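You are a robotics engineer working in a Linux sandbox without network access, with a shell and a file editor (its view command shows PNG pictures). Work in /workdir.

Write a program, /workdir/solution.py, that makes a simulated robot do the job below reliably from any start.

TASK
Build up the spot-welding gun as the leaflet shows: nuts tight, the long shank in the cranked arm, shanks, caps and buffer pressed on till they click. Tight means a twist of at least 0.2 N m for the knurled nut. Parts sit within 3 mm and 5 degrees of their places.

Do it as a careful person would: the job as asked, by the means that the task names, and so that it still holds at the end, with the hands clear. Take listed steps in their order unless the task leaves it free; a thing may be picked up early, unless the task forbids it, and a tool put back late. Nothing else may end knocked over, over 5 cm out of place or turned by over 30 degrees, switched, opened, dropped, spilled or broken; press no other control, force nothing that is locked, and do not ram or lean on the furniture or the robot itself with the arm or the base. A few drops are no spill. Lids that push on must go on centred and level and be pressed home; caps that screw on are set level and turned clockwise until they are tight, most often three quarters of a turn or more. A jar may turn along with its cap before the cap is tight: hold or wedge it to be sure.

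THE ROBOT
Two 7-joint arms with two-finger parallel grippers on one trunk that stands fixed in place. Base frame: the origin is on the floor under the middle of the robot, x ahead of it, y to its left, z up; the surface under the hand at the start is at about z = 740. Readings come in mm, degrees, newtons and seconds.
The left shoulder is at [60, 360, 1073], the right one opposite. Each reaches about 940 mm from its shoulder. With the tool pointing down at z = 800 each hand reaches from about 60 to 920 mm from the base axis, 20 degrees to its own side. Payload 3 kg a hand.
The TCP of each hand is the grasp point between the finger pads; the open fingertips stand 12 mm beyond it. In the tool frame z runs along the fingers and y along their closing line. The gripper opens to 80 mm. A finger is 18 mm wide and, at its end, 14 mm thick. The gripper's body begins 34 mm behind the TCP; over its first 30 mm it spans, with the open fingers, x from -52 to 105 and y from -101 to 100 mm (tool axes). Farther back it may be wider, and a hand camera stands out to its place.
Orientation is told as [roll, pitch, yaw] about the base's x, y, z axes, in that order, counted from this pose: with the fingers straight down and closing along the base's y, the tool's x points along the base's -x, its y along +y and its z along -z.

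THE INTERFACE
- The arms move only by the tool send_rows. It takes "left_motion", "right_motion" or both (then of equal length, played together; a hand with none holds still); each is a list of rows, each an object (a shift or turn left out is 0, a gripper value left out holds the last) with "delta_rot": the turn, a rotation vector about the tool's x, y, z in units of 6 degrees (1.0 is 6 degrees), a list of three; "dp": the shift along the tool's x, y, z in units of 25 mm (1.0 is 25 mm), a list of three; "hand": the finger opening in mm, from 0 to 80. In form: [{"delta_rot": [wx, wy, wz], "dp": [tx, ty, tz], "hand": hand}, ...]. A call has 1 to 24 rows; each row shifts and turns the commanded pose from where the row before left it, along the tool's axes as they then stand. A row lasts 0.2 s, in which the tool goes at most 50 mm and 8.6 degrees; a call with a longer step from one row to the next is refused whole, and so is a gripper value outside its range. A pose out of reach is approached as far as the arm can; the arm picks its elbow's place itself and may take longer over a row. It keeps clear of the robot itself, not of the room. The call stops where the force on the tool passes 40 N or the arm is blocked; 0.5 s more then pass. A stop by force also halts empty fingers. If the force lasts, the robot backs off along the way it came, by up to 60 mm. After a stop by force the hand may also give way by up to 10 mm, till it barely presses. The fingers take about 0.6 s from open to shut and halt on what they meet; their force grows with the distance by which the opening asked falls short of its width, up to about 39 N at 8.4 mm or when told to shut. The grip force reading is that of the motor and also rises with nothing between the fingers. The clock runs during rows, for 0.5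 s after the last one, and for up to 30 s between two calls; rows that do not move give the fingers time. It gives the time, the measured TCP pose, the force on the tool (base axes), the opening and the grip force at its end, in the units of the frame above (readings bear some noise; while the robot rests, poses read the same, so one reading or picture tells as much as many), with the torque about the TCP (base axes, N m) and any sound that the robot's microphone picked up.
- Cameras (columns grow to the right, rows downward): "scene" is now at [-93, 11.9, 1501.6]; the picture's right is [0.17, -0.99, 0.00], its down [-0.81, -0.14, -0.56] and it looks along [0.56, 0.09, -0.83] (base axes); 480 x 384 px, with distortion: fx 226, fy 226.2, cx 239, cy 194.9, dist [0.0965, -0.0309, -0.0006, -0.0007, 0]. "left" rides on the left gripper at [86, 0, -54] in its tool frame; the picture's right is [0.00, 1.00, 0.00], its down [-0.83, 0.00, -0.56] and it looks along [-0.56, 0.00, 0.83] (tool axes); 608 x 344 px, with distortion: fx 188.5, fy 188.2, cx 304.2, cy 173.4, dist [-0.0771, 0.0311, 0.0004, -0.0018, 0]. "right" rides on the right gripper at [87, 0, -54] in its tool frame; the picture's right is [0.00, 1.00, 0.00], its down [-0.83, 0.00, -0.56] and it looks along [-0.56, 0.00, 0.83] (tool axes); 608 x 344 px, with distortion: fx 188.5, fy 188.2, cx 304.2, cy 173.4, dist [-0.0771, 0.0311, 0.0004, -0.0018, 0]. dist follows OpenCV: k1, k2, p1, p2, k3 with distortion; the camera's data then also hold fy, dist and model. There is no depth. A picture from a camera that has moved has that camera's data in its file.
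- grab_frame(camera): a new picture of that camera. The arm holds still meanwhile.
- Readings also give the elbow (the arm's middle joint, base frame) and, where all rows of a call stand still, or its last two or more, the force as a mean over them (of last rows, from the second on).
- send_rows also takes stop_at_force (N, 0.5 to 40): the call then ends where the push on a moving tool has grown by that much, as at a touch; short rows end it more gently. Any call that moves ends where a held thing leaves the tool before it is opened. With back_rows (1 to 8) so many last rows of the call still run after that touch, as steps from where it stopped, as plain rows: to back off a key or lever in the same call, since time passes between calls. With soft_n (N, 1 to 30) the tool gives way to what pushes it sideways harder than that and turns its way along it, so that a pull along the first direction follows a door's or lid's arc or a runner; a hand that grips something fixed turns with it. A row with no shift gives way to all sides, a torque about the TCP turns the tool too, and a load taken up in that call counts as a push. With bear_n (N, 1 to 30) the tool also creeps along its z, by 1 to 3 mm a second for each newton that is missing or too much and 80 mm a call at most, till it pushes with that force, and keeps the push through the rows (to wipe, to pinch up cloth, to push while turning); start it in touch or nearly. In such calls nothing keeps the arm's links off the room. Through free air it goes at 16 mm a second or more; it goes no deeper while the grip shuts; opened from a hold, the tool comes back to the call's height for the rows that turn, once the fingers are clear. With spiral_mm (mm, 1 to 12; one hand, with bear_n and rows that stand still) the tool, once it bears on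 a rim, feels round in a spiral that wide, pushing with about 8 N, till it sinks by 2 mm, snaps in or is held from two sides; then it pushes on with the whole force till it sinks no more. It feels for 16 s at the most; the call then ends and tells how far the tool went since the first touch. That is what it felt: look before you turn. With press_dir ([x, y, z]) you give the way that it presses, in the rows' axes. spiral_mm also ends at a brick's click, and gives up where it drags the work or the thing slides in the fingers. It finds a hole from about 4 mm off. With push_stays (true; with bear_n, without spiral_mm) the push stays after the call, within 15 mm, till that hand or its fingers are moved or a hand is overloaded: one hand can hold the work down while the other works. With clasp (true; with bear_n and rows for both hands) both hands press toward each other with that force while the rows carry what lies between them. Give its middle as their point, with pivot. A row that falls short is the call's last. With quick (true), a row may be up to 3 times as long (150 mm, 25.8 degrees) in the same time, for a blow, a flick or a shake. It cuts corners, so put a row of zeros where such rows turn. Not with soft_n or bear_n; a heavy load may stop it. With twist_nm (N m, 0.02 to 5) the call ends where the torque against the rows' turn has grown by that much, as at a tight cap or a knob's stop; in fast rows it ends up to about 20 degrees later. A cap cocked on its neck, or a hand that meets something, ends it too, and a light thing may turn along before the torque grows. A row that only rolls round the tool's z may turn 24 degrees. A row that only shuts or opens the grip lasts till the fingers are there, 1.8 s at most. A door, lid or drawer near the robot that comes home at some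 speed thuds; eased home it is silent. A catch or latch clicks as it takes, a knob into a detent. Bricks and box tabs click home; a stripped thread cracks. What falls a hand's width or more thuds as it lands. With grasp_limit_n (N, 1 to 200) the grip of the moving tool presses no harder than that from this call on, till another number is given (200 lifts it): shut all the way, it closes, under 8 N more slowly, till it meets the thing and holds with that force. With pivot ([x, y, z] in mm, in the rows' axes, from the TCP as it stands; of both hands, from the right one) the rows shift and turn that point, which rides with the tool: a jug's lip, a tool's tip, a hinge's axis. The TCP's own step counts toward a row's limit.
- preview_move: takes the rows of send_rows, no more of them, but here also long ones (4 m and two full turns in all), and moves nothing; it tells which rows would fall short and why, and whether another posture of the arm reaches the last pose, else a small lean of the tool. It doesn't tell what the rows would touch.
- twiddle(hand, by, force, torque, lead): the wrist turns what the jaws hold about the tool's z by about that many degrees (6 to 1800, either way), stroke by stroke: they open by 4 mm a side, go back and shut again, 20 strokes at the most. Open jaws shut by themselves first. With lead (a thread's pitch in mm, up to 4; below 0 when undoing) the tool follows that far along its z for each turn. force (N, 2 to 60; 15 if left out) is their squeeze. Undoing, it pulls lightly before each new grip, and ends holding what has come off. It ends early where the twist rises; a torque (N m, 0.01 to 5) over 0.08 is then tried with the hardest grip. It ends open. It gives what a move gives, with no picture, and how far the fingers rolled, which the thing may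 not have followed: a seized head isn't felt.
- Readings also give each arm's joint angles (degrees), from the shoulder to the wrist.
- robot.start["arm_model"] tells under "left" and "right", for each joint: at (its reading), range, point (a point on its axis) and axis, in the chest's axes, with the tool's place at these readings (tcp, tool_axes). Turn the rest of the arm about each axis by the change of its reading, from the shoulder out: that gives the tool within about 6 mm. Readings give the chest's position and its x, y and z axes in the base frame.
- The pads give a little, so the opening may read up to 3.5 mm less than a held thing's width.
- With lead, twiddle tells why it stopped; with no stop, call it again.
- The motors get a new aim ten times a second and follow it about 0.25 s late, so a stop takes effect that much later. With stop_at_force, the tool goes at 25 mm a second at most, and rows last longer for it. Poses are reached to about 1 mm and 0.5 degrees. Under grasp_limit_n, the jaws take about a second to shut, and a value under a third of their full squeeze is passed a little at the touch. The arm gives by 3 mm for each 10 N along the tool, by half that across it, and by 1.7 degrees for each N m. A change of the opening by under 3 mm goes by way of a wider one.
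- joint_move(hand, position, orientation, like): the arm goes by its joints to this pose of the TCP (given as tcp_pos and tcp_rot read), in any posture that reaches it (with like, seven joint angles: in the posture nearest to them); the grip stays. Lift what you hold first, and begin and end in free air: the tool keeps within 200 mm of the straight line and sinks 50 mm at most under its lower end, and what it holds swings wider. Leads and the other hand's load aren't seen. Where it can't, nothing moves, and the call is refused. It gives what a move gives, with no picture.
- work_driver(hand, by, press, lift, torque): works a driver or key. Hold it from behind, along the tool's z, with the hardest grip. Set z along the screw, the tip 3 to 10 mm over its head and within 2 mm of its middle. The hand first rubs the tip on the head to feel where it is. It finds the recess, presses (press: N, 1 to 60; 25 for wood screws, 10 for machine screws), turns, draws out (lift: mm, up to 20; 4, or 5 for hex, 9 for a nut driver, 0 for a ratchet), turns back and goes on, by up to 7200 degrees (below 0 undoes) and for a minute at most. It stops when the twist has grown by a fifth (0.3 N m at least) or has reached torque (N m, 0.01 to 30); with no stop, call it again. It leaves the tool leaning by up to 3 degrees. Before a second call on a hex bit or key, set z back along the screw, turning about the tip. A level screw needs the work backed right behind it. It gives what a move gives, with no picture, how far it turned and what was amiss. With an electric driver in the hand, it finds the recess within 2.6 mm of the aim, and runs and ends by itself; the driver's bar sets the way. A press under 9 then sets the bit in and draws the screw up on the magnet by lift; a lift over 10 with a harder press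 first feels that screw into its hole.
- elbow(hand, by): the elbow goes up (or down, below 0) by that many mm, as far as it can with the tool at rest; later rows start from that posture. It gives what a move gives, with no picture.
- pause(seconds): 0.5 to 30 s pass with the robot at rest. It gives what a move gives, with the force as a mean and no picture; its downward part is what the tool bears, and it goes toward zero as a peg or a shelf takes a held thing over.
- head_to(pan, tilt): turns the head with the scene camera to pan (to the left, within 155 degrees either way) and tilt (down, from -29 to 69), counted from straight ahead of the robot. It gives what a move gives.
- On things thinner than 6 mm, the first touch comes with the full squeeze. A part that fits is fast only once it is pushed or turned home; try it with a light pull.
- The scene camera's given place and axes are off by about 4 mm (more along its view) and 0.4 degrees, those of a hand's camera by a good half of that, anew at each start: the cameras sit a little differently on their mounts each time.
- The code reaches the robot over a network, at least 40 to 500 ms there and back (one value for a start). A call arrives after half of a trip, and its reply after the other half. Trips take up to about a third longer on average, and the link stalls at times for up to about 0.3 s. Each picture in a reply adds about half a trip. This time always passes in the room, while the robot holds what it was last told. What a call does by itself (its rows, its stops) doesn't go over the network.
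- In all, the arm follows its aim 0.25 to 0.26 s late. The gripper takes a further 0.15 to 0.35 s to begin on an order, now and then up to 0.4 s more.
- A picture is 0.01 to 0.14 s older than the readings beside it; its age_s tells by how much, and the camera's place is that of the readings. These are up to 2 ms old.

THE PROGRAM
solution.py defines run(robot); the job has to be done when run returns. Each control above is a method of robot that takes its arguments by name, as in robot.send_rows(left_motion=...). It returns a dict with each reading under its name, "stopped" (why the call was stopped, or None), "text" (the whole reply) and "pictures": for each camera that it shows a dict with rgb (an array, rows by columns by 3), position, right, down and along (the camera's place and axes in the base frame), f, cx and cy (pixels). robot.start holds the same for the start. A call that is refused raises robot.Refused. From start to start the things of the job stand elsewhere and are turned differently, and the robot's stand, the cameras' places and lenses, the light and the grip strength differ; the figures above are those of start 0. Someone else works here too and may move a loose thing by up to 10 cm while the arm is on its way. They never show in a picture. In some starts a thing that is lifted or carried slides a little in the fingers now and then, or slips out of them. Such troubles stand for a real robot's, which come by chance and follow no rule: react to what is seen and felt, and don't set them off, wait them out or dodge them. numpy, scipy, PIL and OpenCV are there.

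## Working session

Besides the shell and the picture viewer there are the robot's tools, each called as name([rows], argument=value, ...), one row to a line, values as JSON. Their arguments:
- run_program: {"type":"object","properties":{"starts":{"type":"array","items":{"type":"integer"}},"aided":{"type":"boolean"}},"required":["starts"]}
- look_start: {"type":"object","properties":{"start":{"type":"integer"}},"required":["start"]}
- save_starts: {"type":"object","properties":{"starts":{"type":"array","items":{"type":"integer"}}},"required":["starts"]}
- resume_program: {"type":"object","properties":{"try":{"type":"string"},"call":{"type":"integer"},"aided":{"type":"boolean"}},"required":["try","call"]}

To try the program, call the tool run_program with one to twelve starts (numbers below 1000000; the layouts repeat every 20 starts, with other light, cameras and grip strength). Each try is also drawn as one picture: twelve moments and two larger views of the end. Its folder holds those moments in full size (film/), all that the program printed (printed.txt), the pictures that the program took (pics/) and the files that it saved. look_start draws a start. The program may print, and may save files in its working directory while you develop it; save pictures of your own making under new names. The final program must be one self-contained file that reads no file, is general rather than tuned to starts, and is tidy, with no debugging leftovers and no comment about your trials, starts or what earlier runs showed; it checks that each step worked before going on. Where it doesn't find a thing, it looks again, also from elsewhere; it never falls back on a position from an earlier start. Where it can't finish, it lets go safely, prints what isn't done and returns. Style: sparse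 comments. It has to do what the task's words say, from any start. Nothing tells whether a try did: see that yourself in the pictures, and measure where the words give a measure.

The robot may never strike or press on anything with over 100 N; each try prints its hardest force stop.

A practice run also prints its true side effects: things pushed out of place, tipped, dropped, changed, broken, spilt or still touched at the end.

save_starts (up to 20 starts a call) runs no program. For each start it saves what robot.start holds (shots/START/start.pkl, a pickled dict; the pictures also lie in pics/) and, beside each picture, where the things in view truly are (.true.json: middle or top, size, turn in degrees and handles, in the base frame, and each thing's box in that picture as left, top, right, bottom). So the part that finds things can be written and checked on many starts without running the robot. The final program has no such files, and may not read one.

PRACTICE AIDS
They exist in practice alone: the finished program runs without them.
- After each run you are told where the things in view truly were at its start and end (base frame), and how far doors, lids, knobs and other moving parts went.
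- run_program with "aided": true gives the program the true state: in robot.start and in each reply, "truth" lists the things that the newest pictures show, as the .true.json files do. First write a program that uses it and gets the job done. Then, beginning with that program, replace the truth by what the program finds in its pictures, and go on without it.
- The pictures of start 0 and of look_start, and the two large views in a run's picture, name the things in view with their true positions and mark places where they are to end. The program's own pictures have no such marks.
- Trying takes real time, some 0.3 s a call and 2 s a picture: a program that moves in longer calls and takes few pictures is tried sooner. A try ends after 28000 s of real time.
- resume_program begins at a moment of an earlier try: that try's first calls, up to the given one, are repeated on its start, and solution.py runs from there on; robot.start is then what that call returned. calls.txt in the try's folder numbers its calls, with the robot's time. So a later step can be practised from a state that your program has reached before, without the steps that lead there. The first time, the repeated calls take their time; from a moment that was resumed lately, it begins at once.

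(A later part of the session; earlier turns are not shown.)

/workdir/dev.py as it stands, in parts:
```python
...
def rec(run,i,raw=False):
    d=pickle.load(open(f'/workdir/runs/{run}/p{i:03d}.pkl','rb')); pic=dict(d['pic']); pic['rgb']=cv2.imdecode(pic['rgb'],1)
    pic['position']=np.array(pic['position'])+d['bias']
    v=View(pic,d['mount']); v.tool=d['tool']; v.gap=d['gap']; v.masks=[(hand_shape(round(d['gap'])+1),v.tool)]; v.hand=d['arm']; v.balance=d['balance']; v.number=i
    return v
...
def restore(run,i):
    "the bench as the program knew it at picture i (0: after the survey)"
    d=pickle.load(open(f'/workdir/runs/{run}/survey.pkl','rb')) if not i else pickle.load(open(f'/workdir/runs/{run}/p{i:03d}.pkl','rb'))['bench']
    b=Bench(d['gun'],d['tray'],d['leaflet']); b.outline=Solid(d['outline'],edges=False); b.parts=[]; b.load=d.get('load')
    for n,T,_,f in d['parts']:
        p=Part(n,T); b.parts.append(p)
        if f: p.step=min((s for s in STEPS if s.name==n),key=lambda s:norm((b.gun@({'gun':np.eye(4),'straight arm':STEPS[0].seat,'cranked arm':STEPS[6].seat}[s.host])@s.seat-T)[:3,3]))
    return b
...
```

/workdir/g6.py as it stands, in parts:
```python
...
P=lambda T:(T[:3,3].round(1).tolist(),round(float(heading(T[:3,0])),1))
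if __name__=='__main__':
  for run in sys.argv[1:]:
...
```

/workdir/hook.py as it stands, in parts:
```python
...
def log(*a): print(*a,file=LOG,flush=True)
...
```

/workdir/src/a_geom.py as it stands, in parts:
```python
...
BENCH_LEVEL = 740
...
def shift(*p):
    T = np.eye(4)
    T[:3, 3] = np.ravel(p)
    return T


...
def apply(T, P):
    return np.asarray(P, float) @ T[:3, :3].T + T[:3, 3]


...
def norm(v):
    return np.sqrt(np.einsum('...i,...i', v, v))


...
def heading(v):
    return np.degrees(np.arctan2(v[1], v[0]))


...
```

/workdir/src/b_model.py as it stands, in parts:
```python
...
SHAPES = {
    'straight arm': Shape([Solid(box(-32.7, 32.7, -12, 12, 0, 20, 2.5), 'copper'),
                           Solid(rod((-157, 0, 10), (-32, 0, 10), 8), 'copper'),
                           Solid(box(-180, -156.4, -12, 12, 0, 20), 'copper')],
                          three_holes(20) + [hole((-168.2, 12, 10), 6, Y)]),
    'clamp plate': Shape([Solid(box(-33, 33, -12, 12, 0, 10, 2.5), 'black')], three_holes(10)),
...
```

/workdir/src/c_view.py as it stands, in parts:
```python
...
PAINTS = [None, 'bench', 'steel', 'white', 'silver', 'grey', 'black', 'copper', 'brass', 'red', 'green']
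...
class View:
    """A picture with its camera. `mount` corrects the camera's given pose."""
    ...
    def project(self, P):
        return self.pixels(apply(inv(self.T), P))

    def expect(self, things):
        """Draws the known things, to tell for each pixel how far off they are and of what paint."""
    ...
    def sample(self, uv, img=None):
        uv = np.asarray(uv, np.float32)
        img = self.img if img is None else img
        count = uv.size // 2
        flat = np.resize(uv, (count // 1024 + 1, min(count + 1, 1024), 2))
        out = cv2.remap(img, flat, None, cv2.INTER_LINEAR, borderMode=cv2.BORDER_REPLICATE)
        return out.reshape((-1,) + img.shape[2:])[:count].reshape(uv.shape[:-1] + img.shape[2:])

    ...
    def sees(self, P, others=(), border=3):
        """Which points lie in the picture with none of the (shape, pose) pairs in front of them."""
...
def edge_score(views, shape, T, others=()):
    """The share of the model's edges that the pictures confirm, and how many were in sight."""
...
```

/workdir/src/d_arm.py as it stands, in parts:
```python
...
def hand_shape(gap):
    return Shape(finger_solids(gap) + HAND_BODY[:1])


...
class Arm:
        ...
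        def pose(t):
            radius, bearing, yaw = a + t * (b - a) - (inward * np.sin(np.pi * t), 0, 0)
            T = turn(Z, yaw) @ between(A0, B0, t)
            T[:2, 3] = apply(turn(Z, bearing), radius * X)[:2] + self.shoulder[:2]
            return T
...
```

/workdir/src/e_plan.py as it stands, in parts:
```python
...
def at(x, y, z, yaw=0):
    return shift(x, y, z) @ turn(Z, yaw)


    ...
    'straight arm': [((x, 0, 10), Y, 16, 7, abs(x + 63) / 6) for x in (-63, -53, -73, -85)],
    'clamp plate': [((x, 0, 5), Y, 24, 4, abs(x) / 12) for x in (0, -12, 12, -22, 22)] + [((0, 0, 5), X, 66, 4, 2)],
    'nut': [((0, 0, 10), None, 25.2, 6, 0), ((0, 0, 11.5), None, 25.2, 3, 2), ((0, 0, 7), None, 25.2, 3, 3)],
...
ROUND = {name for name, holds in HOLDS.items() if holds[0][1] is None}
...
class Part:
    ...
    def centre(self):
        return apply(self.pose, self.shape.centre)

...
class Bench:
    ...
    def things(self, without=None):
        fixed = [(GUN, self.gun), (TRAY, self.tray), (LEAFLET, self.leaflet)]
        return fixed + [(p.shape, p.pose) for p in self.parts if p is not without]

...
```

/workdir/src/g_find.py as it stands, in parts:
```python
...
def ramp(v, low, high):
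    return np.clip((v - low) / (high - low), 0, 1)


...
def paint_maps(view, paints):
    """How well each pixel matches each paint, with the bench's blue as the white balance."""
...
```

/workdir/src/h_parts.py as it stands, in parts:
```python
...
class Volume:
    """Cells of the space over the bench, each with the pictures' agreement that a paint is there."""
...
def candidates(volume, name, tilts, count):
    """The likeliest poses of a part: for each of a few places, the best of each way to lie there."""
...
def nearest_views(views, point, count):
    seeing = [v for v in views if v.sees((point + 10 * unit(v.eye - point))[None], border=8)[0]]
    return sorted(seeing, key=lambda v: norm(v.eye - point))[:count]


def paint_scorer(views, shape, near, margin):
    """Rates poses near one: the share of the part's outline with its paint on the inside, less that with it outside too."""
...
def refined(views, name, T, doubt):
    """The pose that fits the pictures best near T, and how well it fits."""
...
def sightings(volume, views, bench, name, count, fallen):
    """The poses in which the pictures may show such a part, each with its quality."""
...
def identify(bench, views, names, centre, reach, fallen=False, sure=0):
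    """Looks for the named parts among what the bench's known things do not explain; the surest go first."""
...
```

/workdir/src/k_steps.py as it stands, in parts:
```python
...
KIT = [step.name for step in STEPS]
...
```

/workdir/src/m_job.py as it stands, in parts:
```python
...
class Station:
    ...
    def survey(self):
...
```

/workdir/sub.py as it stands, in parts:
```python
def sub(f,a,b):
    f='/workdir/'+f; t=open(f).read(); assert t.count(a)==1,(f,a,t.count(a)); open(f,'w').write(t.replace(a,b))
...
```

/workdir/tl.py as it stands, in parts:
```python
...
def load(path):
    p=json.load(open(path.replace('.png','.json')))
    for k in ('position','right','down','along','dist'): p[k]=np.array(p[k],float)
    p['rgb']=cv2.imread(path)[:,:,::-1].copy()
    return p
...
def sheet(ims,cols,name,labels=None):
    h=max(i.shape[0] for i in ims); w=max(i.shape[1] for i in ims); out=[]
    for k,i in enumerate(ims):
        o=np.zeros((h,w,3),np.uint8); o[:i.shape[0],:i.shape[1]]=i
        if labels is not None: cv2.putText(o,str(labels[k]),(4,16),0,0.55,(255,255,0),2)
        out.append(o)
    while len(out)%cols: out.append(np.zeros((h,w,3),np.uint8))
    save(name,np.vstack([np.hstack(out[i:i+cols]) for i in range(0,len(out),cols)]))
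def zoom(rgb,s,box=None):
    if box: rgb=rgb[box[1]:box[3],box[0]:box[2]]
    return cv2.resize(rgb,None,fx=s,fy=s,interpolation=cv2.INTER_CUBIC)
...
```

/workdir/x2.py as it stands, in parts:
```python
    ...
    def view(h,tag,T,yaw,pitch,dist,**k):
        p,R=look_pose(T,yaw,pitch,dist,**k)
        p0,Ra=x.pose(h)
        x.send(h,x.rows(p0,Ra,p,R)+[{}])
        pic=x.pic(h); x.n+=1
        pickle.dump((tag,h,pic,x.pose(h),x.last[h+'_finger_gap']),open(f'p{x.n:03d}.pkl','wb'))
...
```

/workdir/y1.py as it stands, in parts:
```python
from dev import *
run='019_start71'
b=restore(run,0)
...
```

View /workdir/v/a.png

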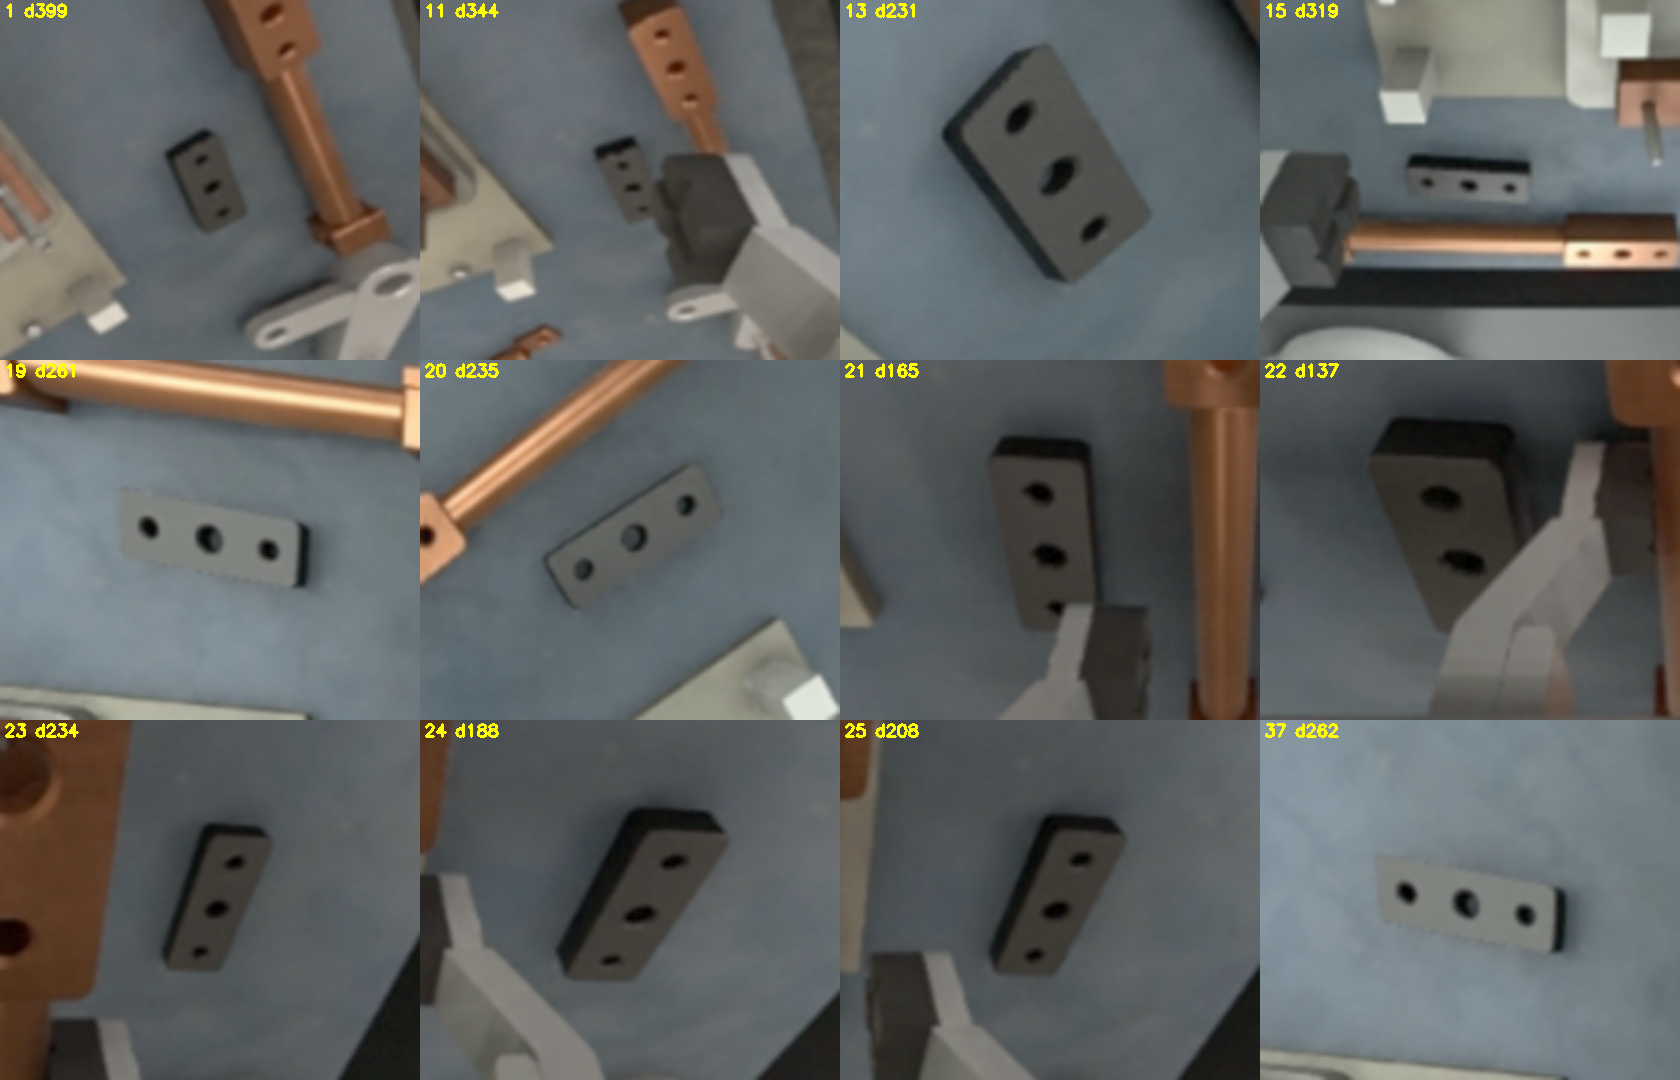

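```bash
cd /workdir && export OMP_NUM_THREADS=1 PYTHONPATH=.:$PYTHONPATH && cat > y2.py <<'E'
from dev import *
run='019_start71'
b=restore(run,0)
A=pickle.load(open(f'runs/{run}/survey.pkl','rb'))['arms']
def svs(run):
    A=pickle.load(open(f'runs/{run}/survey.pkl','rb'))['arms']; out=[]
    for i in range(1,21):
        d=pickle.load(open(f'runs/{run}/p{i:03d}.pkl','rb'))
        if d['bench'] is not None: break
        pic=dict(d['pic']); pic['rgb']=cv2.imdecode(pic['rgb'],1); m,bias,bal=A[d['arm']]
        pic['position']=np.array(pic['position'])+bias
        v=View(pic,m); v.tool=shift(bias-d['bias'])@d['tool']; v.masks=[(hand_shape(round(d['gap'])+1),v.tool)]; v.balance=bal; v.number=i; out.append(v)
    return out
if __name__=='__main__':
    views=svs(run)
    for v in views: v.expect(b.things())
    T=at(311,253,BENCH_LEVEL,85)
    near=nearest_views(views,T[:3,3],4)
    T,q=refined(near,'clamp plate',T,3); print(T[:3,3],q,edge_score(near,SHAPES['clamp plate'],T),paint_scorer(near,SHAPES['clamp plate'],T,8)(T))
    P=apply(T,np.array([(x,y,10) for x in(-28,-12,12,28) for y in(-8,8)]))
    for v in views:
        if v.sees(P).all():
            c=v.sample(v.project(P)).mean(0); r,g,bb=np.log((c+4)/(v.balance+4)); 
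            print(v.number,c,'light %.2f u %.2f v %.2f'%((r+g+bb)/3,r-g-.14,g-bb-.135),v.sample(v.project(P),paint_maps(v,['black','steel'])).mean(0))
    vol=Volume(views,['black'],b.outline,b.gun[:3,3],800,48)
    for T in candidates(vol,'clamp plate',(0,),3): print(T[:3,3],heading(T[:3,0]))
E
python y2.py; grep -n "RESTS\|^ROUND\|^TWO_WAY\|^HEAVY\|^ELECTRODE" src/e_plan.py | head; ls shots | head -30; ls shots/0
```

```text
[311.33 253.2  739.89] 0.6166845960550331 (np.float64(0.7363335278731293), 768) 0.7186639
1 [42.71 39.9  35.86] light -0.53 u 0.02 v 0.02 [1. 1.]
3 [42.68 41.25 38.56] light -0.50 u -0.01 v -0.01 [0.93 0.93]
13 [51.04 52.45 48.46] light -0.51 u 0.02 v 0.03 [1. 1.]
15 [78.26 81.24 79.57] light -0.08 u 0.01 v -0.02 [0.55 1.  ]
19 [ 96.69 100.13  95.29] light 0.11 u 0.01 v 0.00 [0. 1.]
20 [62.92 64.47 61.25] light -0.30 u 0.02 v 0.01 [1. 1.]
[556. 108. 756.] 85.0
[312. 256. 740.] 80.0
[232. 784. 756.] 170.0
[244. 784. 752.] 5.0
34:ROUND = {name for name, holds in HOLDS.items() if holds[0][1] is None}
39:TWO_WAY = {'clamp plate', 'side plate'}
40:ELECTRODE = {'short shank', 'long shank', 'cap'}
42:HEAVY = {'straight arm', 'cranked arm', 'shunt'}
44:RESTS = {'nut': (0, 90, 180), 'buffer': (0, 90, 180), 'sleeve': (0, 90), 'large bush': (0, 73, 180), 'small bush': (0, 67, 180),
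354:    rests = [(0, 0), (0, 180)] if name in TWO_WAY | {'washer', 'sleeve'} else [(0, RESTS.get(name, (0,))[0])]
355:    for rank, rest in rests + list(enumerate(RESTS.get(name, ())))[1:]:
0
1
10
11
12
13
14
15
16
17
18
19
2
3
4
5
6
7
8
9
pics
start.pkl
```

```bash
cd /workdir && export OMP_NUM_THREADS=1 PYTHONPATH=.:$PYTHONPATH && cat > y3.py <<'E'
from y2 import *
run='019_start68'
b=restore(run,0); views=svs(run)
for v in views: v.expect(b.things())
c=np.array([827,-58,749.])
print([ (t['name'],t['centre'],t.get('tilt')) for i in range(1,21) for t in pickle.load(open(f'runs/{run}/p{i:03d}.pkl','rb'))['truth'] if 'buffer' in t['name']][:2])
ims=[];lab=[]
for v in views:
    if v.sees(c[None]+10*Z)[0]:
        uv=v.project(c); lo=np.clip(uv-(40,35),0,v.size-(80,70)).astype(int)
        ims.append(gam(zoom(np.clip(v.img,0,255).astype(np.uint8),4,list(np.r_[lo,lo+(80,70)])),0.7)); lab.append('%d d%d'%(v.number,norm(v.eye-c)))
sheet(ims[:8],4,'v/a.png',lab[:8])
vol=Volume(views,['black'],b.outline,b.gun[:3,3],800,48)
for T in candidates(vol,'buffer',(0,90,180),5): print(T[:3,3],T[2,2])
for q,p in sightings(vol,views,b,'buffer',5,False): print(round(q,2),p.centre,p.pose[2,2])
E
python y3.py; grep SURVEY runs/01[5-9]*/log.txt | grep -v "missing \[\]"; sed -n 1,140p src/e_plan.py
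```

```text
[('rubber buffer', [827.0, -59.0, 749.0], 0), ('rubber buffer', [827.0, -59.0, 749.0], 0)]
[704.   134.5  768.92] 2.220446049250313e-16
[700.   153.5  772.92] 2.220446049250313e-16
[700. 144. 783.] -1.0
[700. 144. 764.] 1.0
[384.   834.5  752.92] 2.220446049250313e-16
[387.25 852.93 752.92] 2.2204460492503128e-16
[384. 844. 744.] 1.0
[384. 844. 763.] -1.0
[717.36 173.65 764.92] 2.220446049250313e-16
[699.77 163.25 768.92] 2.220446049250313e-16
[708. 172. 760.] 1.0
[708. 172. 779.] -1.0
[818.64 -57.65 752.92] 2.220446049250313e-16
[834.11 -67.28 752.92] 2.220446049250313e-16
[828. -56. 744.] 1.0
[828. -56. 763.] -1.0
[384.   833.5  772.92] 2.220446049250313e-16
[384.   814.5  772.92] 2.220446049250313e-16
[384. 824. 760.] 1.0
[384. 824. 783.] -1.0
0.28 [704.62 141.8  769.83] 2.2204460492503128e-16
0.28 [704.34 141.99 769.83] 2.220446049250313e-16
0.31 [701.67 142.16 770.44] -1.0
0.31 [700.19 144.21 770.38] 1.0
0.17 [385.   845.02 748.94] 2.2204460492503128e-16
0.15 [385.95 842.21 748.89] 2.2204460492503126e-16
0.2 [383.65 842.76 749.49] 1.0
0.14 [384.34 844.63 749.51] -1.0
0.18 [710.7  174.29 769.86] 2.220446049250313e-16
0.21 [710.93 170.49 769.86] 2.2204460492503128e-16
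0.25 [709.69 175.67 770.4 ] 1.0
0.18 [710.88 175.45 770.41] -1.0
0.37 [827.81 -58.03 748.97] 2.2204460492503128e-16
0.32 [825.06 -60.25 749.  ] 2.220446049250313e-16
0.57 [826.34 -57.94 749.68] 1.0
0.53 [826.14 -57.96 749.48] -1.0
runs/017_start48/log.txt:SURVEY gun [645.9 191.3 740.5] missing ['buffer', 'cap'] cpu 53
runs/018_start61/log.txt:SURVEY gun [646.4 189.2 740.0] missing ['sleeve'] cpu 61
runs/019_start68/log.txt:SURVEY gun [645.8 190.0 740.4] missing ['buffer'] cpu 65
runs/019_start71/log.txt:SURVEY gun [496.6 139.5 739.1] missing ['clamp plate'] cpu 65


# ---------------------------------------------------------------- the bench and the ways to take hold of things

def at(x, y, z, yaw=0):
    return shift(x, y, z) @ turn(Z, yaw)


def across(angle):
    return turn(Z, angle)[:3, 0]


# Where a part is pinched: the point, the closing line (None on a round part), the width there,
# how far the fingertips may go past the point, and a cost for the less handy ones.
HOLDS = {
    'straight arm': [((x, 0, 10), Y, 16, 7, abs(x + 63) / 6) for x in (-63, -53, -73, -85)],
    'clamp plate': [((x, 0, 5), Y, 24, 4, abs(x) / 12) for x in (0, -12, 12, -22, 22)] + [((0, 0, 5), X, 66, 4, 2)],
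    'nut': [((0, 0, 10), None, 25.2, 6, 0), ((0, 0, 11.5), None, 25.2, 3, 2), ((0, 0, 7), None, 25.2, 3, 3)],
    'buffer': [((0, 0, 11), None, 18, 7, 0), ((0, 0, 13), None, 18, 4, 1.5), ((0, 0, 5), None, 18, 4, 3)],
    'washer': [((0, 0, 2.4), None, 34, 8, 0)],
    'sleeve': [((0, 0, 21), None, 19.6, 8, 0), ((0, 0, 25), None, 19.6, 4, 1.5)],
    'cranked arm': [((*CRANK_STUD, 30), across(a), 7.6, 5, abs(a - 116) / 40) for a in (116, 86, 146, 56, 176, 26)]
    + [((*s * across(151)[:2], 10), across(61), 37.4 - s / 8, 7, 3 + abs(s - 63) / 6) for s in (63, 56, 48)],
    'large bush': [((0, 0, 22), None, 30, 4, 0), ((0, 0, 5), None, 17.4, 4, 2)],
    'small bush': [((0, 0, 12), None, 20, 4, 0), ((0, 0, 2), None, 11.4, 3, 3), ((0, 0, 2), None, 11.4, 0.5, 4)],
    'pin': [((0, 0, 33), None, 18, 4, 0), ((0, 0, 11), None, 7.8, 4, 4)],
    'side plate': [((x, 0, 5), Y, 32, 4, abs(x) / 12) for x in (0, -12, 12, -24, 24)],
    'shunt': [((-87, 10.3, 7), across(44), 16, 5.5, 0), ((-76, 3.7, 7), across(69), 14, 5.5, 0.7),
              ((-94, 20.7, 7), across(25.5), 15, 5.5, 1.5)],
    'short shank': [((0, 0, 27), None, 16, 4, 0)],
    'long shank': [((0, 0, 33), None, 16, 4, 0)],
    'cap': [((0, 0, 11), None, 16, 4, 0)],
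}
ROUND = {name for name, holds in HOLDS.items() if holds[0][1] is None}
# One that lies on its side can also be taken by its two ends.
for _name in ROUND - {'washer'}:
    _length = SHAPES[_name].points[:, 2].max()
    HOLDS[_name].append(((0, 0, _length / 2), Z, _length, 4, 3))
TWO_WAY = {'clamp plate', 'side plate'}
ELECTRODE = {'short shank', 'long shank', 'cap'}
# These tip in the fingers unless the hand stands square over them.
HEAVY = {'straight arm', 'cranked arm', 'shunt'}
# The tilts at which a part can lie, the handiest first.
RESTS = {'nut': (0, 90, 180), 'buffer': (0, 90, 180), 'sleeve': (0, 90), 'large bush': (0, 73, 180), 'small bush': (0, 67, 180),
         'pin': (0, 79, 180), 'short shank': (90,), 'long shank': (90,), 'cap': (90, 0, 180), 'clamp plate': (0, 90)}
# How far off such a tilt it may be let go and still come to lie so.
LEEWAYS = {('pin', 0): 2, ('nut', 90): 13, ('small bush', 67): 35}
# How far over its seat a part may be let go.
DROPS = {'washer': (0, 8, 14), 'sleeve': (0, 6), 'large bush': (3,), 'small bush': (3,)}
PITCHES = (0, 10, -10, 18, -18, 25, -25, 32, -31, 39, -36, 45, 52)


class Part:
    def __init__(self, name, pose):
        self.name, self.shape, self.pose = name, SHAPES[name], pose
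        self.step = None
        self.just_found = self.strayed = False

    @property
    def centre(self):
        return apply(self.pose, self.shape.centre)

    @property
    def floor(self):
        return apply(self.pose, self.shape.points)[:, 2].min()

    @property
    def lying(self):
        return self.name in ROUND and abs(self.pose[2, 2]) < 0.8

    def overlaps(self, other):
        return any(b.shape.distance(apply(inv(b.pose) @ a.pose, [s.centre for s in a.shape.solids])).min() < 2
                   for a, b in ((self, other), (other, self)))


@functools.cache
def part_bulk(name):
    return Bulk([(s, np.eye(4)) for s in SHAPES[name].solids])


class Bench:
    def __init__(self, gun, tray, leaflet):
        self.gun, self.tray, self.leaflet = gun, tray, leaflet
        self.outline, self.parts, self.step = None, [], None
        self.empty_grabs = []

    def things(self, without=None):
        fixed = [(GUN, self.gun), (TRAY, self.tray), (LEAFLET, self.leaflet)]
        return fixed + [(p.shape, p.pose) for p in self.parts if p is not without]

    def loose(self, name=None):
        return [p for p in self.parts if p.step is None and name in (None, p.name)]

    def fitted(self, name):
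        return next(p for p in self.parts if p.step and p.name == name)

    def seat(self, step):
        T = (self.gun if step.host == 'gun' else self.fitted(step.host).pose) @ step.seat
        if step.name == 'shunt':
            terminal = apply(self.gun, (*STUDS['terminal'][:2], 55))
            T = at(*terminal, heading(apply(T, (*FAR_LUG, 0)) - terminal) - heading(FAR_LUG))
        return T

    def move_host(self, host, pose):
        host.pose = pose
        for part in self.parts:
            if part.step and part.step.host == host.name:
                part.pose = self.seat(part.step)

    def obstacles(self, near, reach, without=None, above=0):
        """The solids within reach of a point that stand higher than a level."""
        placed = [(s, T) for shape, T in self.things(without) for s in shape.solids
                  if norm(apply(T, s.centre) - near) < reach + s.radius and apply(T, s.points)[:, 2].max() > above]
        return Bulk(placed or [(LEAFLET.solids[0], self.leaflet)])

    def ground(self, part):
        """The level that the fingers have to stay above: the tray's pegs leave room under a part, its cradles take some."""
        point = apply(inv(self.tray), (*part.centre[:2], BENCH_LEVEL + 4))
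        if TRAY.solids[0].distance(point)[0] > 0:
            return part.floor
        in_cradle = part.lying and abs(point[1] + 60) < 32 and min(abs(point[0] - x) for x in CRADLES) < 4
        return BENCH_LEVEL + 11 if in_cradle else min(part.floor, BENCH_LEVEL + 8)

    def levels_under(self, point, without=None):
        """The heights of the surfaces that lie over and under the point."""
        levels = {BENCH_LEVEL}
        for shape, T in self.things(without):
            for solid in shape.solids if norm((apply(T, shape.centre) - point)[:2]) < shape.radius else []:
                top = apply(T, solid.points)[:, 2].max()
                if solid.distance(apply(inv(T), (*point[:2], top - 0.5)))[0] < 0:
                    levels.add(round(top, 1))
        return levels

    def headroom(self, part, things=None):
        """How well the part clears what overhangs it when it is lifted straight up."""
        floor, reach = part.floor, 50 + part.shape.radius
        over = [(s, T) for shape, T in things or self.things(part) for s in shape.solids
                if norm(apply(T, s.centre) - part.centre) < reach + s.radius and apply(T, s.points)[:, 2].min() > floor + 4]
        return min(Bulk(over).clearance(part_bulk(part.name), shift(0, 0, h) @ part.pose) for h in (8, 20, 32, 45)) if over else 25
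```

View /workdir/v/a.png

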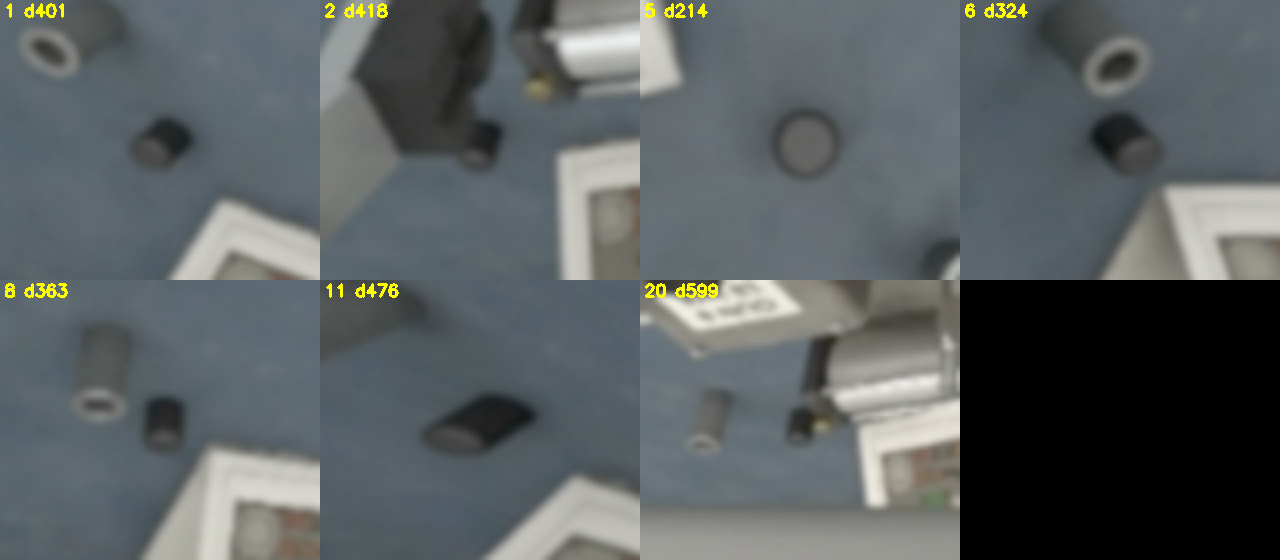

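```bash
cd /workdir && export OMP_NUM_THREADS=1 PYTHONPATH=.:$PYTHONPATH && cat > e.py <<'E'
from sub import sub
sub('g_find','''    if 'grey' in paints and view.expected is not None:
        shaded = ramp(cv2.dilate(light, np.ones((31, 31))) - light, 0.2, 0.45)
        maps['grey'] = neutral * np.where(view.expected == PAINTS.index('bench'), 1, shaded)
''','''    if {'grey', 'black'} & set(paints) and view.expected is not None:
        open_bench = view.expected == PAINTS.index('bench')
        shaded = ramp(cv2.dilate(light, np.ones((31, 31))) - light, 0.2, 0.45)
        maps['grey'] = neutral * np.where(open_bench, 1, shaded)
        maps['black'] = neutral * ramp(0.25 * open_bench - light, -0.1, 0.15)
''')
sub('h_parts','''        # Shadows look much like the grey sleeve.
        places = 9 if name == 'sleeve' else names.count(name) + 2 if name in ROUND else 1
''','''        # Shadows look much like the grey and black parts.
        places = {'sleeve': 9, 'buffer': 7, 'clamp plate': 5}.get(name, names.count(name) + 1 + (name in ROUND))
''')
E
cat sub.py; python e.py; cat > y4.py <<'E'
from y2 import *
import glob
runs=sorted(r.split('/')[-1] for r in glob.glob('runs/01[5-9]_*'))[int(sys.argv[1])::2]
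for run in runs:
    try: b=restore(run,0)
    except Exception as e: print(run,e); continue
    old=b.parts; b.parts=[]; views=svs(run); t=time.time()
    parts=identify(b,views,KIT,b.gun[:3,3],800)
    miss=list((collections.Counter(KIT)-collections.Counter(p.name for p in parts)).elements())
    ch=[(p.name,p.centre.round(),round(p.pose[2,2],1)) for p in parts if not any(o.name==p.name and norm(o.centre-p.centre)<1.5 and abs(abs(o.pose[2,2]-p.pose[2,2]))<.1 for o in old)]
    print(run,'missing',miss,'changed',ch,'%.0fs'%(time.time()-t),flush=True)
E
for k in 0 1; do timeout 1700 python y4.py $k > /tmp/y4_$k.txt 2>&1 & done; python lg.py 019_start67 7 | cut -c1-260
```

```text
def sub(f,a,b):
    f='/workdir/'+f; t=open(f).read(); assert t.count(a)==1,(f,a,t.count(a)); open(f,'w').write(t.replace(a,b))
def between(f,a,z,b):
    f='/workdir/'+f; t=open(f).read(); assert t.count(a)==1,(f,a,t.count(a)); i=t.index(a); j=t.index(z,i+1) if z else len(t); open(f,'w').write(t[:i]+b+t[j:])
STEP 7 large bush t826.0 pic63
 choose 2.1 fit L0/0 y-59 large bush [514.6 -240.2 752.0] t0 <T[0.4 0.2 -0.0] t0> 1s
  hub p64 [1.5 2.9] 2.0
  hub p65 [1.3 2.7] 1.6
  hub p66 [1.0 1.0] 0.9
  hub p67 [-0.0 0.1] 0.2
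  approach p68 q0.87 off [0.4 0.2 -0.0] 0.0  <T[-0.1 -0.0 0.0] t0>
  take gap 28.2/30.0 q0.81  <T[-0.3 -0.6 -0.5] t0>
  hold p70 0.75/0.81 [0.0 0.0 0.0] [0.0 0.0 0.0]  <T[-0.0 -0.8 -0.2] t0>
 !push failed calls 65 at [-0.2 0.1 20.4] drop 3 misses [0.4 0.1] [0.4 0.3] [-0.1 0.4] [-0.0 0.3] [0.2 0.2] [0.1 0.2] [0.3 0.3] [-0.1 0.3] [0.0 0.2] [] pitch 0
 !set_down
 !search large bush [549.6 148.4 752.4]
 !review 3 last p73 forgot [] found ['large bush [549.2 148.2 752.1] t0 <T[-0.2 -1.2 -0.1] t0>'] missing []
 choose 1.5 fit L0/0 y-15 large bush [549.2 148.2 752.1] t0 <T[-0.2 -1.2 -0.1] t0> 1s
  hub p74 [1.8 -0.6] -0.2
  hub p75 [2.0 -0.0] 0.5
  hub p76 [0.0 0.8] 0.5
  hub p77 [-0.3 0.0] 1.7
  approach p78 q0.84 off [0.1 0.2 -0.0] 0.0  <T[-0.3 -1.4 -0.1] t0>
  take gap 29.0/30.0 q0.77  <T[0.6 -0.5 -0.7] t0>
  hold p80 0.95/0.77 [0.0 0.0 0.0] [0.0 0.0 0.0]  <T[0.4 -0.3 -1.1] t0>
 !push failed calls 62 at [0.2 -0.0 20.6] drop 3 misses [0.6 0.0] [-0.0 0.2] [0.0 -0.0] [-0.7 0.3] [-0.3 0.1] [-0.1 -0.0] [0.1 -0.0] [0.0 -0.0] [0.3 0.1] [] pitch 1
 !set_down
 !search large bush [549.9 148.7 752.7]
 !review 3 last p83 forgot [] found ['large bush [549.7 149.2 752.0] t0 <T[0.3 -0.2 0.0] t0>'] missing []
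 choose 1.5 fit L0/0 y-15 large bush [549.7 149.2 752.0] t0 <T[0.3 -0.2 0.0] t0> 1s
  hub p84 [1.4 -1.3] 0.6
  hub p85 [1.6 -0.7] 1.2
  hub p86 [1.5 -0.4] 0.1
  hub p87 [-0.6 0.5] 0.5
  approach p88 q0.82 off [0.2 -0.1 0.0] 0.0  <T[0.1 -0.2 -0.0] t0>
  take gap 28.0/30.0 q0.71  <T[0.2 -1.2 -0.8] t0>
  hold p90 0.90/0.71 [0.0 0.0 0.0] [0.0 0.0 0.0]  <T[-0.0 -0.8 -0.4] t0>
 !push failed calls 66 at [-0.4 -0.0 20.3] drop 3 misses [-0.2 0.2] [-0.2 0.2] [-0.2 0.2] [-0.1 0.2] [0.0 0.3] [0.1 0.3] [0.0 0.2] [0.1 0.0] [-0.0 -0.0] [] pitch 0
 !set_down
 !search large bush [549.9 149.1 752.6]
 !review 3 last p93 forgot [] found ['large bush [550.0 148.8 752.0] t0 <T[-0.0 -0.8 0.0] t0>'] missing []
 choose 1.6 fit L0/0 y-15 large bush [550.0 148.8 752.0] t0 <T[-0.0 -0.8 0.0] t0> 1s
  hub p94 [2.1 -0.9] -0.6
  hub p95 [2.2 -0.8] -0.1
  hub p96 [0.5 -0.4] 0.4
  approach p97 q0.87 off [0.3 0.0 -0.0] 0.0  <T[-0.3 -0.9 0.0] t0>
  take gap 28.1/30.0 q0.73  <T[0.1 -0.9 -0.9] t1>
  hold p99 0.91/0.73 [0.0 0.0 0.0] [0.0 0.0 0.0]  <T[0.4 -0.5 -0.9] t1>
  push calls 29 at [0.1 -0.1 3.5] drop 3 misses  [] pitch 0
  seen [100] h1.4 q0.94  <T[0.1 -0.7 1.0] t1>
  fast []Traceback (most recent call last):
  File "/workdir/e.py", line 2, in <module>
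    sub('g_find','''    if 'grey' in paints and view.expected is not None:
    ~~~^^^^^^^^^^^^^^^^^^^^^^^^^^^^^^^^^^^^^^^^^^^^^^^^^^^^^^^^^^^^^^^^^^^
            shaded = ramp(cv2.dilate(light, np.ones((31, 31))) - light, 0.2, 0.45)
            ^^^^^^^^^^^^^^^^^^^^^^^^^^^^^^^^^^^^^^^^^^^^^^^^^^^^^^^^^^^^^^^^^^^^^^
    ...<5 lines>...
            maps['black'] = neutral * ramp(0.25 * open_bench - light, -0.1, 0.15)
            ^^^^^^^^^^^^^^^^^^^^^^^^^^^^^^^^^^^^^^^^^^^^^^^^^^^^^^^^^^^^^^^^^^^^^
    ''')
    ^^^^
  File "/workdir/sub.py", line 2, in sub
    f='/workdir/'+f; t=open(f).read(); assert t.count(a)==1,(f,a,t.count(a)); open(f,'w').write(t.replace(a,b))
                       ~~~~^^^
FileNotFoundError: [Errno 2] No such file or directory: '/workdir/g_find'
```

```bash
cd /workdir && pkill -f y4.py; export OMP_NUM_THREADS=1 PYTHONPATH=.:$PYTHONPATH && sed -i "s#sub('g_find'#sub('src/g_find.py'#; s#sub('h_parts'#sub('src/h_parts.py'#" e.py && python e.py && for k in 0 1; do (timeout 1700 python y4.py $k > /tmp/y4_$k.txt 2>&1 &) ; done; python lg.py 019_start67 7 i | grep -n "\. at" | sed -n 1,70p | cut -c1-100 | paste - - ; for r in runs/019*; do echo $r; python lg.py ${r#runs/} 6,7 | grep "hub\|push" | cut -c1-110 | tr '\n' ';'; echo; done
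```

```text
10:    . at [0.1 0.3 60.0] F [0.1 0.0 3.7] 	11:    . at [0.3 0.3 54.2] F [-0.1 0.9 -0.1] 
12:    . at [0.2 0.4 52.8] F [-0.4 -0.3 0.2] 	13:    . at [0.1 -0.0 51.6] F [0.0 0.2 0.1] 
14:    . at [-0.2 -0.3 50.3] F [-0.1 -0.0 0.3] 	15:    . at [-0.3 -0.2 49.1] F [0.3 0.1 0.7] 
16:    . at [-0.4 -0.3 47.7] F [0.4 -0.5 0.7] 	17:    . at [-0.5 -0.6 41.2] F [-0.1 -0.4 -0.1] 
18:    . at [-0.3 -0.5 39.3] F [-0.6 -0.2 -0.1] 	19:    . at [0.3 0.8 38.4] F [-1.1 -0.1 0.6] 
20:    . at [-0.1 -0.5 37.4] F [-0.1 -0.7 -0.1] 	21:    . at [0.9 -0.0 36.3] F [-0.8 -0.7 0.9] 
22:    . at [-0.7 0.5 34.1] F [0.7 0.6 0.2] 	23:    . at [0.4 0.3 33.1] F [0.1 -0.5 1.1] 
24:    . at [-0.3 0.2 31.1] F [-0.3 -0.5 1.3] 	25:    . at [-0.1 0.3 25.8] F [-0.4 0.6 0.6] 
26:    . at [0.4 0.3 23.0] F [0.2 1.0 -0.2] 	27:    . at [0.4 -0.2 21.7] F [-0.3 0.0 1.1] 
28:    . at [0.4 0.0 20.6] F [0.0 0.0 0.6] 	29:    . at [0.5 0.2 20.4] F [-0.5 -1.0 1.1] 
30:    . at [0.4 0.1 20.3] F [-0.2 1.8 3.9] 	31:    . at [0.4 0.1 20.3] F [0.6 1.4 5.9] 
32:    . at [0.4 0.1 20.3] F [0.9 0.0 7.6] 	33:    . at [-0.1 0.4 20.5] F [3.2 1.5 0.5] 
34:    . at [-0.1 0.4 20.4] F [2.1 1.2 1.9] 	35:    . at [-0.1 0.4 20.3] F [1.2 0.9 3.5] 
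36:    . at [-0.1 0.3 20.3] F [0.7 1.0 5.6] 	37:    . at [0.4 0.3 20.2] F [-2.6 0.2 6.6] 
38:    . at [-0.2 0.3 20.4] F [4.5 0.4 1.5] 	39:    . at [-0.3 0.4 20.4] F [4.8 1.3 1.9] 
40:    . at [-0.3 0.4 20.3] F [4.7 1.7 2.3] 	41:    . at [-0.2 0.3 20.2] F [-0.2 1.2 7.2] 
42:    . at [-0.1 0.4 20.2] F [-1.9 0.0 8.1] 	43:    . at [-0.2 0.2 20.4] F [2.8 2.9 0.8] 
44:    . at [-0.2 0.3 20.3] F [1.1 2.3 2.7] 	45:    . at [-0.2 0.3 20.2] F [0.8 2.0 4.1] 
46:    . at [-0.0 0.3 20.2] F [-0.4 2.3 8.0] 	47:    . at [-0.0 0.3 20.2] F [-1.6 2.0 9.2] 
48:    . at [-0.2 0.2 20.5] F [2.1 3.2 -0.2] 	49:    . at [-0.1 0.2 20.3] F [0.6 2.1 2.9] 
50:    . at [-0.0 0.2 20.2] F [-0.2 2.9 4.3] 	51:    . at [-0.0 0.3 20.2] F [-0.5 1.4 7.5] 
52:    . at [0.2 0.2 20.2] F [-1.7 -0.5 7.9] 	53:    . at [-0.1 0.2 20.3] F [5.1 3.5 1.0] 
54:    . at [-0.1 0.1 20.3] F [3.2 4.5 1.6] 	55:    . at [-0.0 0.2 20.2] F [1.5 1.8 3.9] 
56:    . at [-0.0 0.2 20.2] F [-1.1 2.5 8.7] 	57:    . at [0.1 0.2 20.2] F [-1.9 3.0 8.1] 
58:    . at [-0.2 0.2 20.6] F [7.0 5.4 -1.8] 	59:    . at [-0.3 0.2 20.5] F [3.9 3.3 1.3] 
60:    . at [-0.3 0.2 20.3] F [5.0 3.0 1.4] 	61:    . at [-0.3 0.2 20.2] F [3.3 3.3 4.1] 
62:    . at [-0.2 0.2 20.2] F [-0.1 0.4 8.4] 	63:    . at [0.3 0.3 20.2] F [-1.1 1.1 9.4] 
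64:    . at [-0.2 0.4 20.4] F [5.7 1.6 0.0] 	65:    . at [-0.2 0.2 20.3] F [1.8 1.8 1.7] 
66:    . at [-0.1 0.3 20.3] F [1.2 0.9 4.4] 	67:    . at [-0.1 0.2 20.3] F [1.2 0.3 6.8] 
68:    . at [-0.1 0.3 20.2] F [-0.4 1.2 7.4] 	69:    . at [-0.2 0.1 20.4] F [3.7 4.5 0.7] 
70:    . at [-0.1 0.1 20.3] F [0.5 3.8 2.2] 	71:    . at [-0.0 0.2 20.3] F [0.1 2.5 3.9] 
72:    . at [-0.0 0.1 20.2] F [0.1 2.6 7.0] 	73:    . at [0.0 0.2 20.2] F [-0.6 0.2 8.2] 
74:    . at [-0.2 0.1 20.4] F [4.8 4.5 -0.5] 	87:    . at [-0.1 -0.4 59.7] F [-0.5 0.0 -0.4] 
88:    . at [-0.1 -0.5 54.8] F [0.8 -0.7 1.0] 	89:    . at [-0.1 -0.4 53.1] F [0.8 -0.3 -1.0] 
90:    . at [0.2 -0.4 52.3] F [0.7 -0.2 0.8] 	91:    . at [0.1 -0.2 51.1] F [1.4 0.8 0.4] 
runs/019_start64
  push calls 23 at [0.6 0.0 1.3] drop 0 misses  [] pitch 26;  hub p57 [1.0 1.6] 0.2;  hub p58 [0.9 1.6] 0.2;  hub p59 [0.2 0.5] 0.2; !push calls 32 at [0.5 0.6 3.3] drop 3 misses [0.5 -0.1] [] pitch 0;
runs/019_start65
 !push failed calls 45 at [0.5 0.1 43.6] drop 0 misses [0.3 -0.2] [-1.5 0.0] [-0.8 0.5] [1.1 1.0] [-0.8 -1.7] ; !push failed calls 16 at [0.3 0.3 26.1] drop 0 misses  [] pitch 3; !push failed calls 40 at [-0.3 -2.4 52.3] drop 0 misses [-0.3 0.2] [1.3 -0.6] [1.5 0.8] [-0.8 -0.4] [-0.2 -1.; !push failed calls 21 at [0.1 0.2 5.5] drop 0 misses  [] pitch 4;  push calls 24 at [0.1 -0.0 1.4] drop 0 misses  [] pitch 7;  hub p105 [0.5 1.2] 0.4; !push calls 32 at [0.4 0.7 3.4] drop 3 misses [1.2 0.2] [] pitch 0;
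runs/019_start66
  push calls 22 at [0.0 -0.6 1.3] drop 0 misses  [] pitch 0;  hub p54 [1.1 0.9] -0.0;  hub p55 [1.1 1.7] 0.4;  hub p56 [0.9 -0.8] -0.1;  hub p57 [1.4 -0.7] -0.1; !push failed calls 63 at [-0.1 -0.2 20.5] drop 3 misses [0.5 0.1] [-0.1 0.4] [0.2 0.0] [0.2 0.1] [0.1 -0.1] [;  hub p64 [1.9 0.3] 0.4;  hub p65 [1.8 0.7] 0.8;  hub p66 [0.3 0.0] -0.1; !push calls 32 at [0.0 -0.1 3.5] drop 3 misses [0.3 -0.1] [] pitch 0;
runs/019_start67
  push calls 29 at [-0.3 -0.4 2.7] drop 0 misses  [] pitch 1;  hub p64 [1.5 2.9] 2.0;  hub p65 [1.3 2.7] 1.6;  hub p66 [1.0 1.0] 0.9;  hub p67 [-0.0 0.1] 0.2; !push failed calls 65 at [-0.2 0.1 20.4] drop 3 misses [0.4 0.1] [0.4 0.3] [-0.1 0.4] [-0.0 0.3] [0.2 0.2] [0;  hub p74 [1.8 -0.6] -0.2;  hub p75 [2.0 -0.0] 0.5;  hub p76 [0.0 0.8] 0.5;  hub p77 [-0.3 0.0] 1.7; !push failed calls 62 at [0.2 -0.0 20.6] drop 3 misses [0.6 0.0] [-0.0 0.2] [0.0 -0.0] [-0.7 0.3] [-0.3 0.1] ;  hub p84 [1.4 -1.3] 0.6;  hub p85 [1.6 -0.7] 1.2;  hub p86 [1.5 -0.4] 0.1;  hub p87 [-0.6 0.5] 0.5; !push failed calls 66 at [-0.4 -0.0 20.3] drop 3 misses [-0.2 0.2] [-0.2 0.2] [-0.2 0.2] [-0.1 0.2] [0.0 0.3];  hub p94 [2.1 -0.9] -0.6;  hub p95 [2.2 -0.8] -0.1;  hub p96 [0.5 -0.4] 0.4;  push calls 29 at [0.1 -0.1 3.5] drop 3 misses  [] pitch 0;
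runs/019_start68
  push calls 25 at [-0.3 -0.7 1.5] drop 0 misses  [] pitch 0;  hub p94 [1.3 0.6] 0.5;  hub p95 [1.4 1.3] 1.1;  hub p96 [0.5 -0.7] -0.4;  hub p97 [0.3 -0.0] 0.2; !push calls 49 at [-0.2 0.2 3.5] drop 3 misses [0.9 0.4] [-0.1 0.3] [0.3 0.3] [-0.1 0.1] [] pitch 0;
runs/019_start69
  push calls 24 at [-0.2 -0.2 0.8] drop 0 misses  [] pitch 5;  hub p55 [0.7 -1.3] 0.0;  hub p56 [-0.0 -1.4] -0.5;  hub p57 [-0.6 -1.4] -0.0;  hub p58 [-1.5 -0.8] 0.1;  push calls 27 at [0.4 0.4 3.0] drop 3 misses  [] pitch 0;
runs/019_start70
  push calls 24 at [-0.1 -0.0 1.3] drop 0 misses  [] pitch 0;  hub p64 [0.7 0.6] 0.5; !push calls 32 at [0.7 0.4 2.7] drop 3 misses [0.9 0.4] [] pitch 0;
runs/019_start71

runs/019_start72
  push calls 24 at [1.4 1.2 1.5] drop 0 misses  [] pitch 0;  hub p59 [2.0 0.9] 0.3;  hub p60 [2.1 1.1] 0.8;  hub p61 [-0.7 -0.0] 0.0;  hub p62 [-0.5 0.2] 0.1;  push calls 23 at [0.4 0.5 3.7] drop 3 misses  [] pitch 0;
runs/019_start73
  push calls 25 at [-0.1 -0.8 1.6] drop 0 misses  [] pitch 0;  hub p55 [-0.2 0.1] 0.3;  push calls 25 at [0.7 0.4 3.1] drop 3 misses  [] pitch 0;
runs/019_start74
  push calls 25 at [-0.4 -1.2 1.7] drop 0 misses  [] pitch 0;  hub p50 [0.5 0.3] 0.2;  push calls 27 at [0.4 0.4 2.9] drop 3 misses  [] pitch 0;
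runs/019_start75
  push calls 25 at [-1.0 0.6 1.0] drop 0 misses  [] pitch 6;  hub p59 [-1.1 1.9] 1.3; !push calls 33 at [-0.0 0.2 3.5] drop 3 misses [0.4 0.3] [] pitch 0;
```

```bash
cd /workdir && ls runs/019_start64 | grep -v "^p[0-9]"; cat runs/019_start64/printed.txt | head -20; cat g6.py; cat /tmp/y4_*.txt
```

```text
calls.txt
film
film.png
items.pkl
log.txt
pics
printed.txt
scene3.pkl
solution.py
survey.pkl
"replays the calibration: python g6.py RUN..."
from dev import *
import glob
def raw(run):
    vs={'left':[],'right':[]}
    for i in range(1,21):
        r=pickle.load(open(f'runs/{run}/p{i:03d}.pkl','rb'))
        if r['bench']: break
        pic=dict(r['pic']); pic['rgb']=cv2.imdecode(pic['rgb'],1); v=View(pic); v.tool=shift(-r['bias'])@r['tool']; v.masks=[(hand_shape(round(r['gap'])+1),v.tool)]; vs[r['arm']].append(v)
    for own in vs.values():
        bal=bench_colour(own)
        for v in own: v.balance=bal
    sc=View(pickle.load(open(sorted(glob.glob(f'runs/{run}/scene*.pkl'))[0],'rb'))); sc.balance=bench_colour([sc])
    return sc,vs
P=lambda T:(T[:3,3].round(1).tolist(),round(float(heading(T[:3,0])),1))
if __name__=='__main__':
  for run in sys.argv[1:]:
    sc,vs=raw(run); gun,tray,leaf=find_fixtures([sc]); print(run,'scene',P(gun),P(tray)); own=vs['right']
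    gun,tray=closer_pose(own,GUN_PROBES,gun),closer_pose(own,TRAY_PROBES,tray); print('closer',P(gun),P(tray))
    for h in ('right','left'):
        own=vs[h]; m,g,t=calibrate(own,gun,tray); print(h,'cal',P(g),P(t),m[:3,3],edge_score(own,GUN,g))
        for dy in (-10,-5,0,5,10,15):
            T=fit(own[:4],GUN,shift(0,dy,0)@g,(3,3,0,0,0,1),(3,2,1.5)); print('  ',dy,P(T),np.round(edge_score(own[:4],GUN,T),2))
        m,g,t=calibrate(own,best_of_neighbours(own[:4],GUN,g),t,(4,3,2,1.5,1.5)); print(h,'cal2',P(g),P(t),m[:3,3],edge_score(own,GUN,g))
        if h=='right': gun,tray=g,t
```

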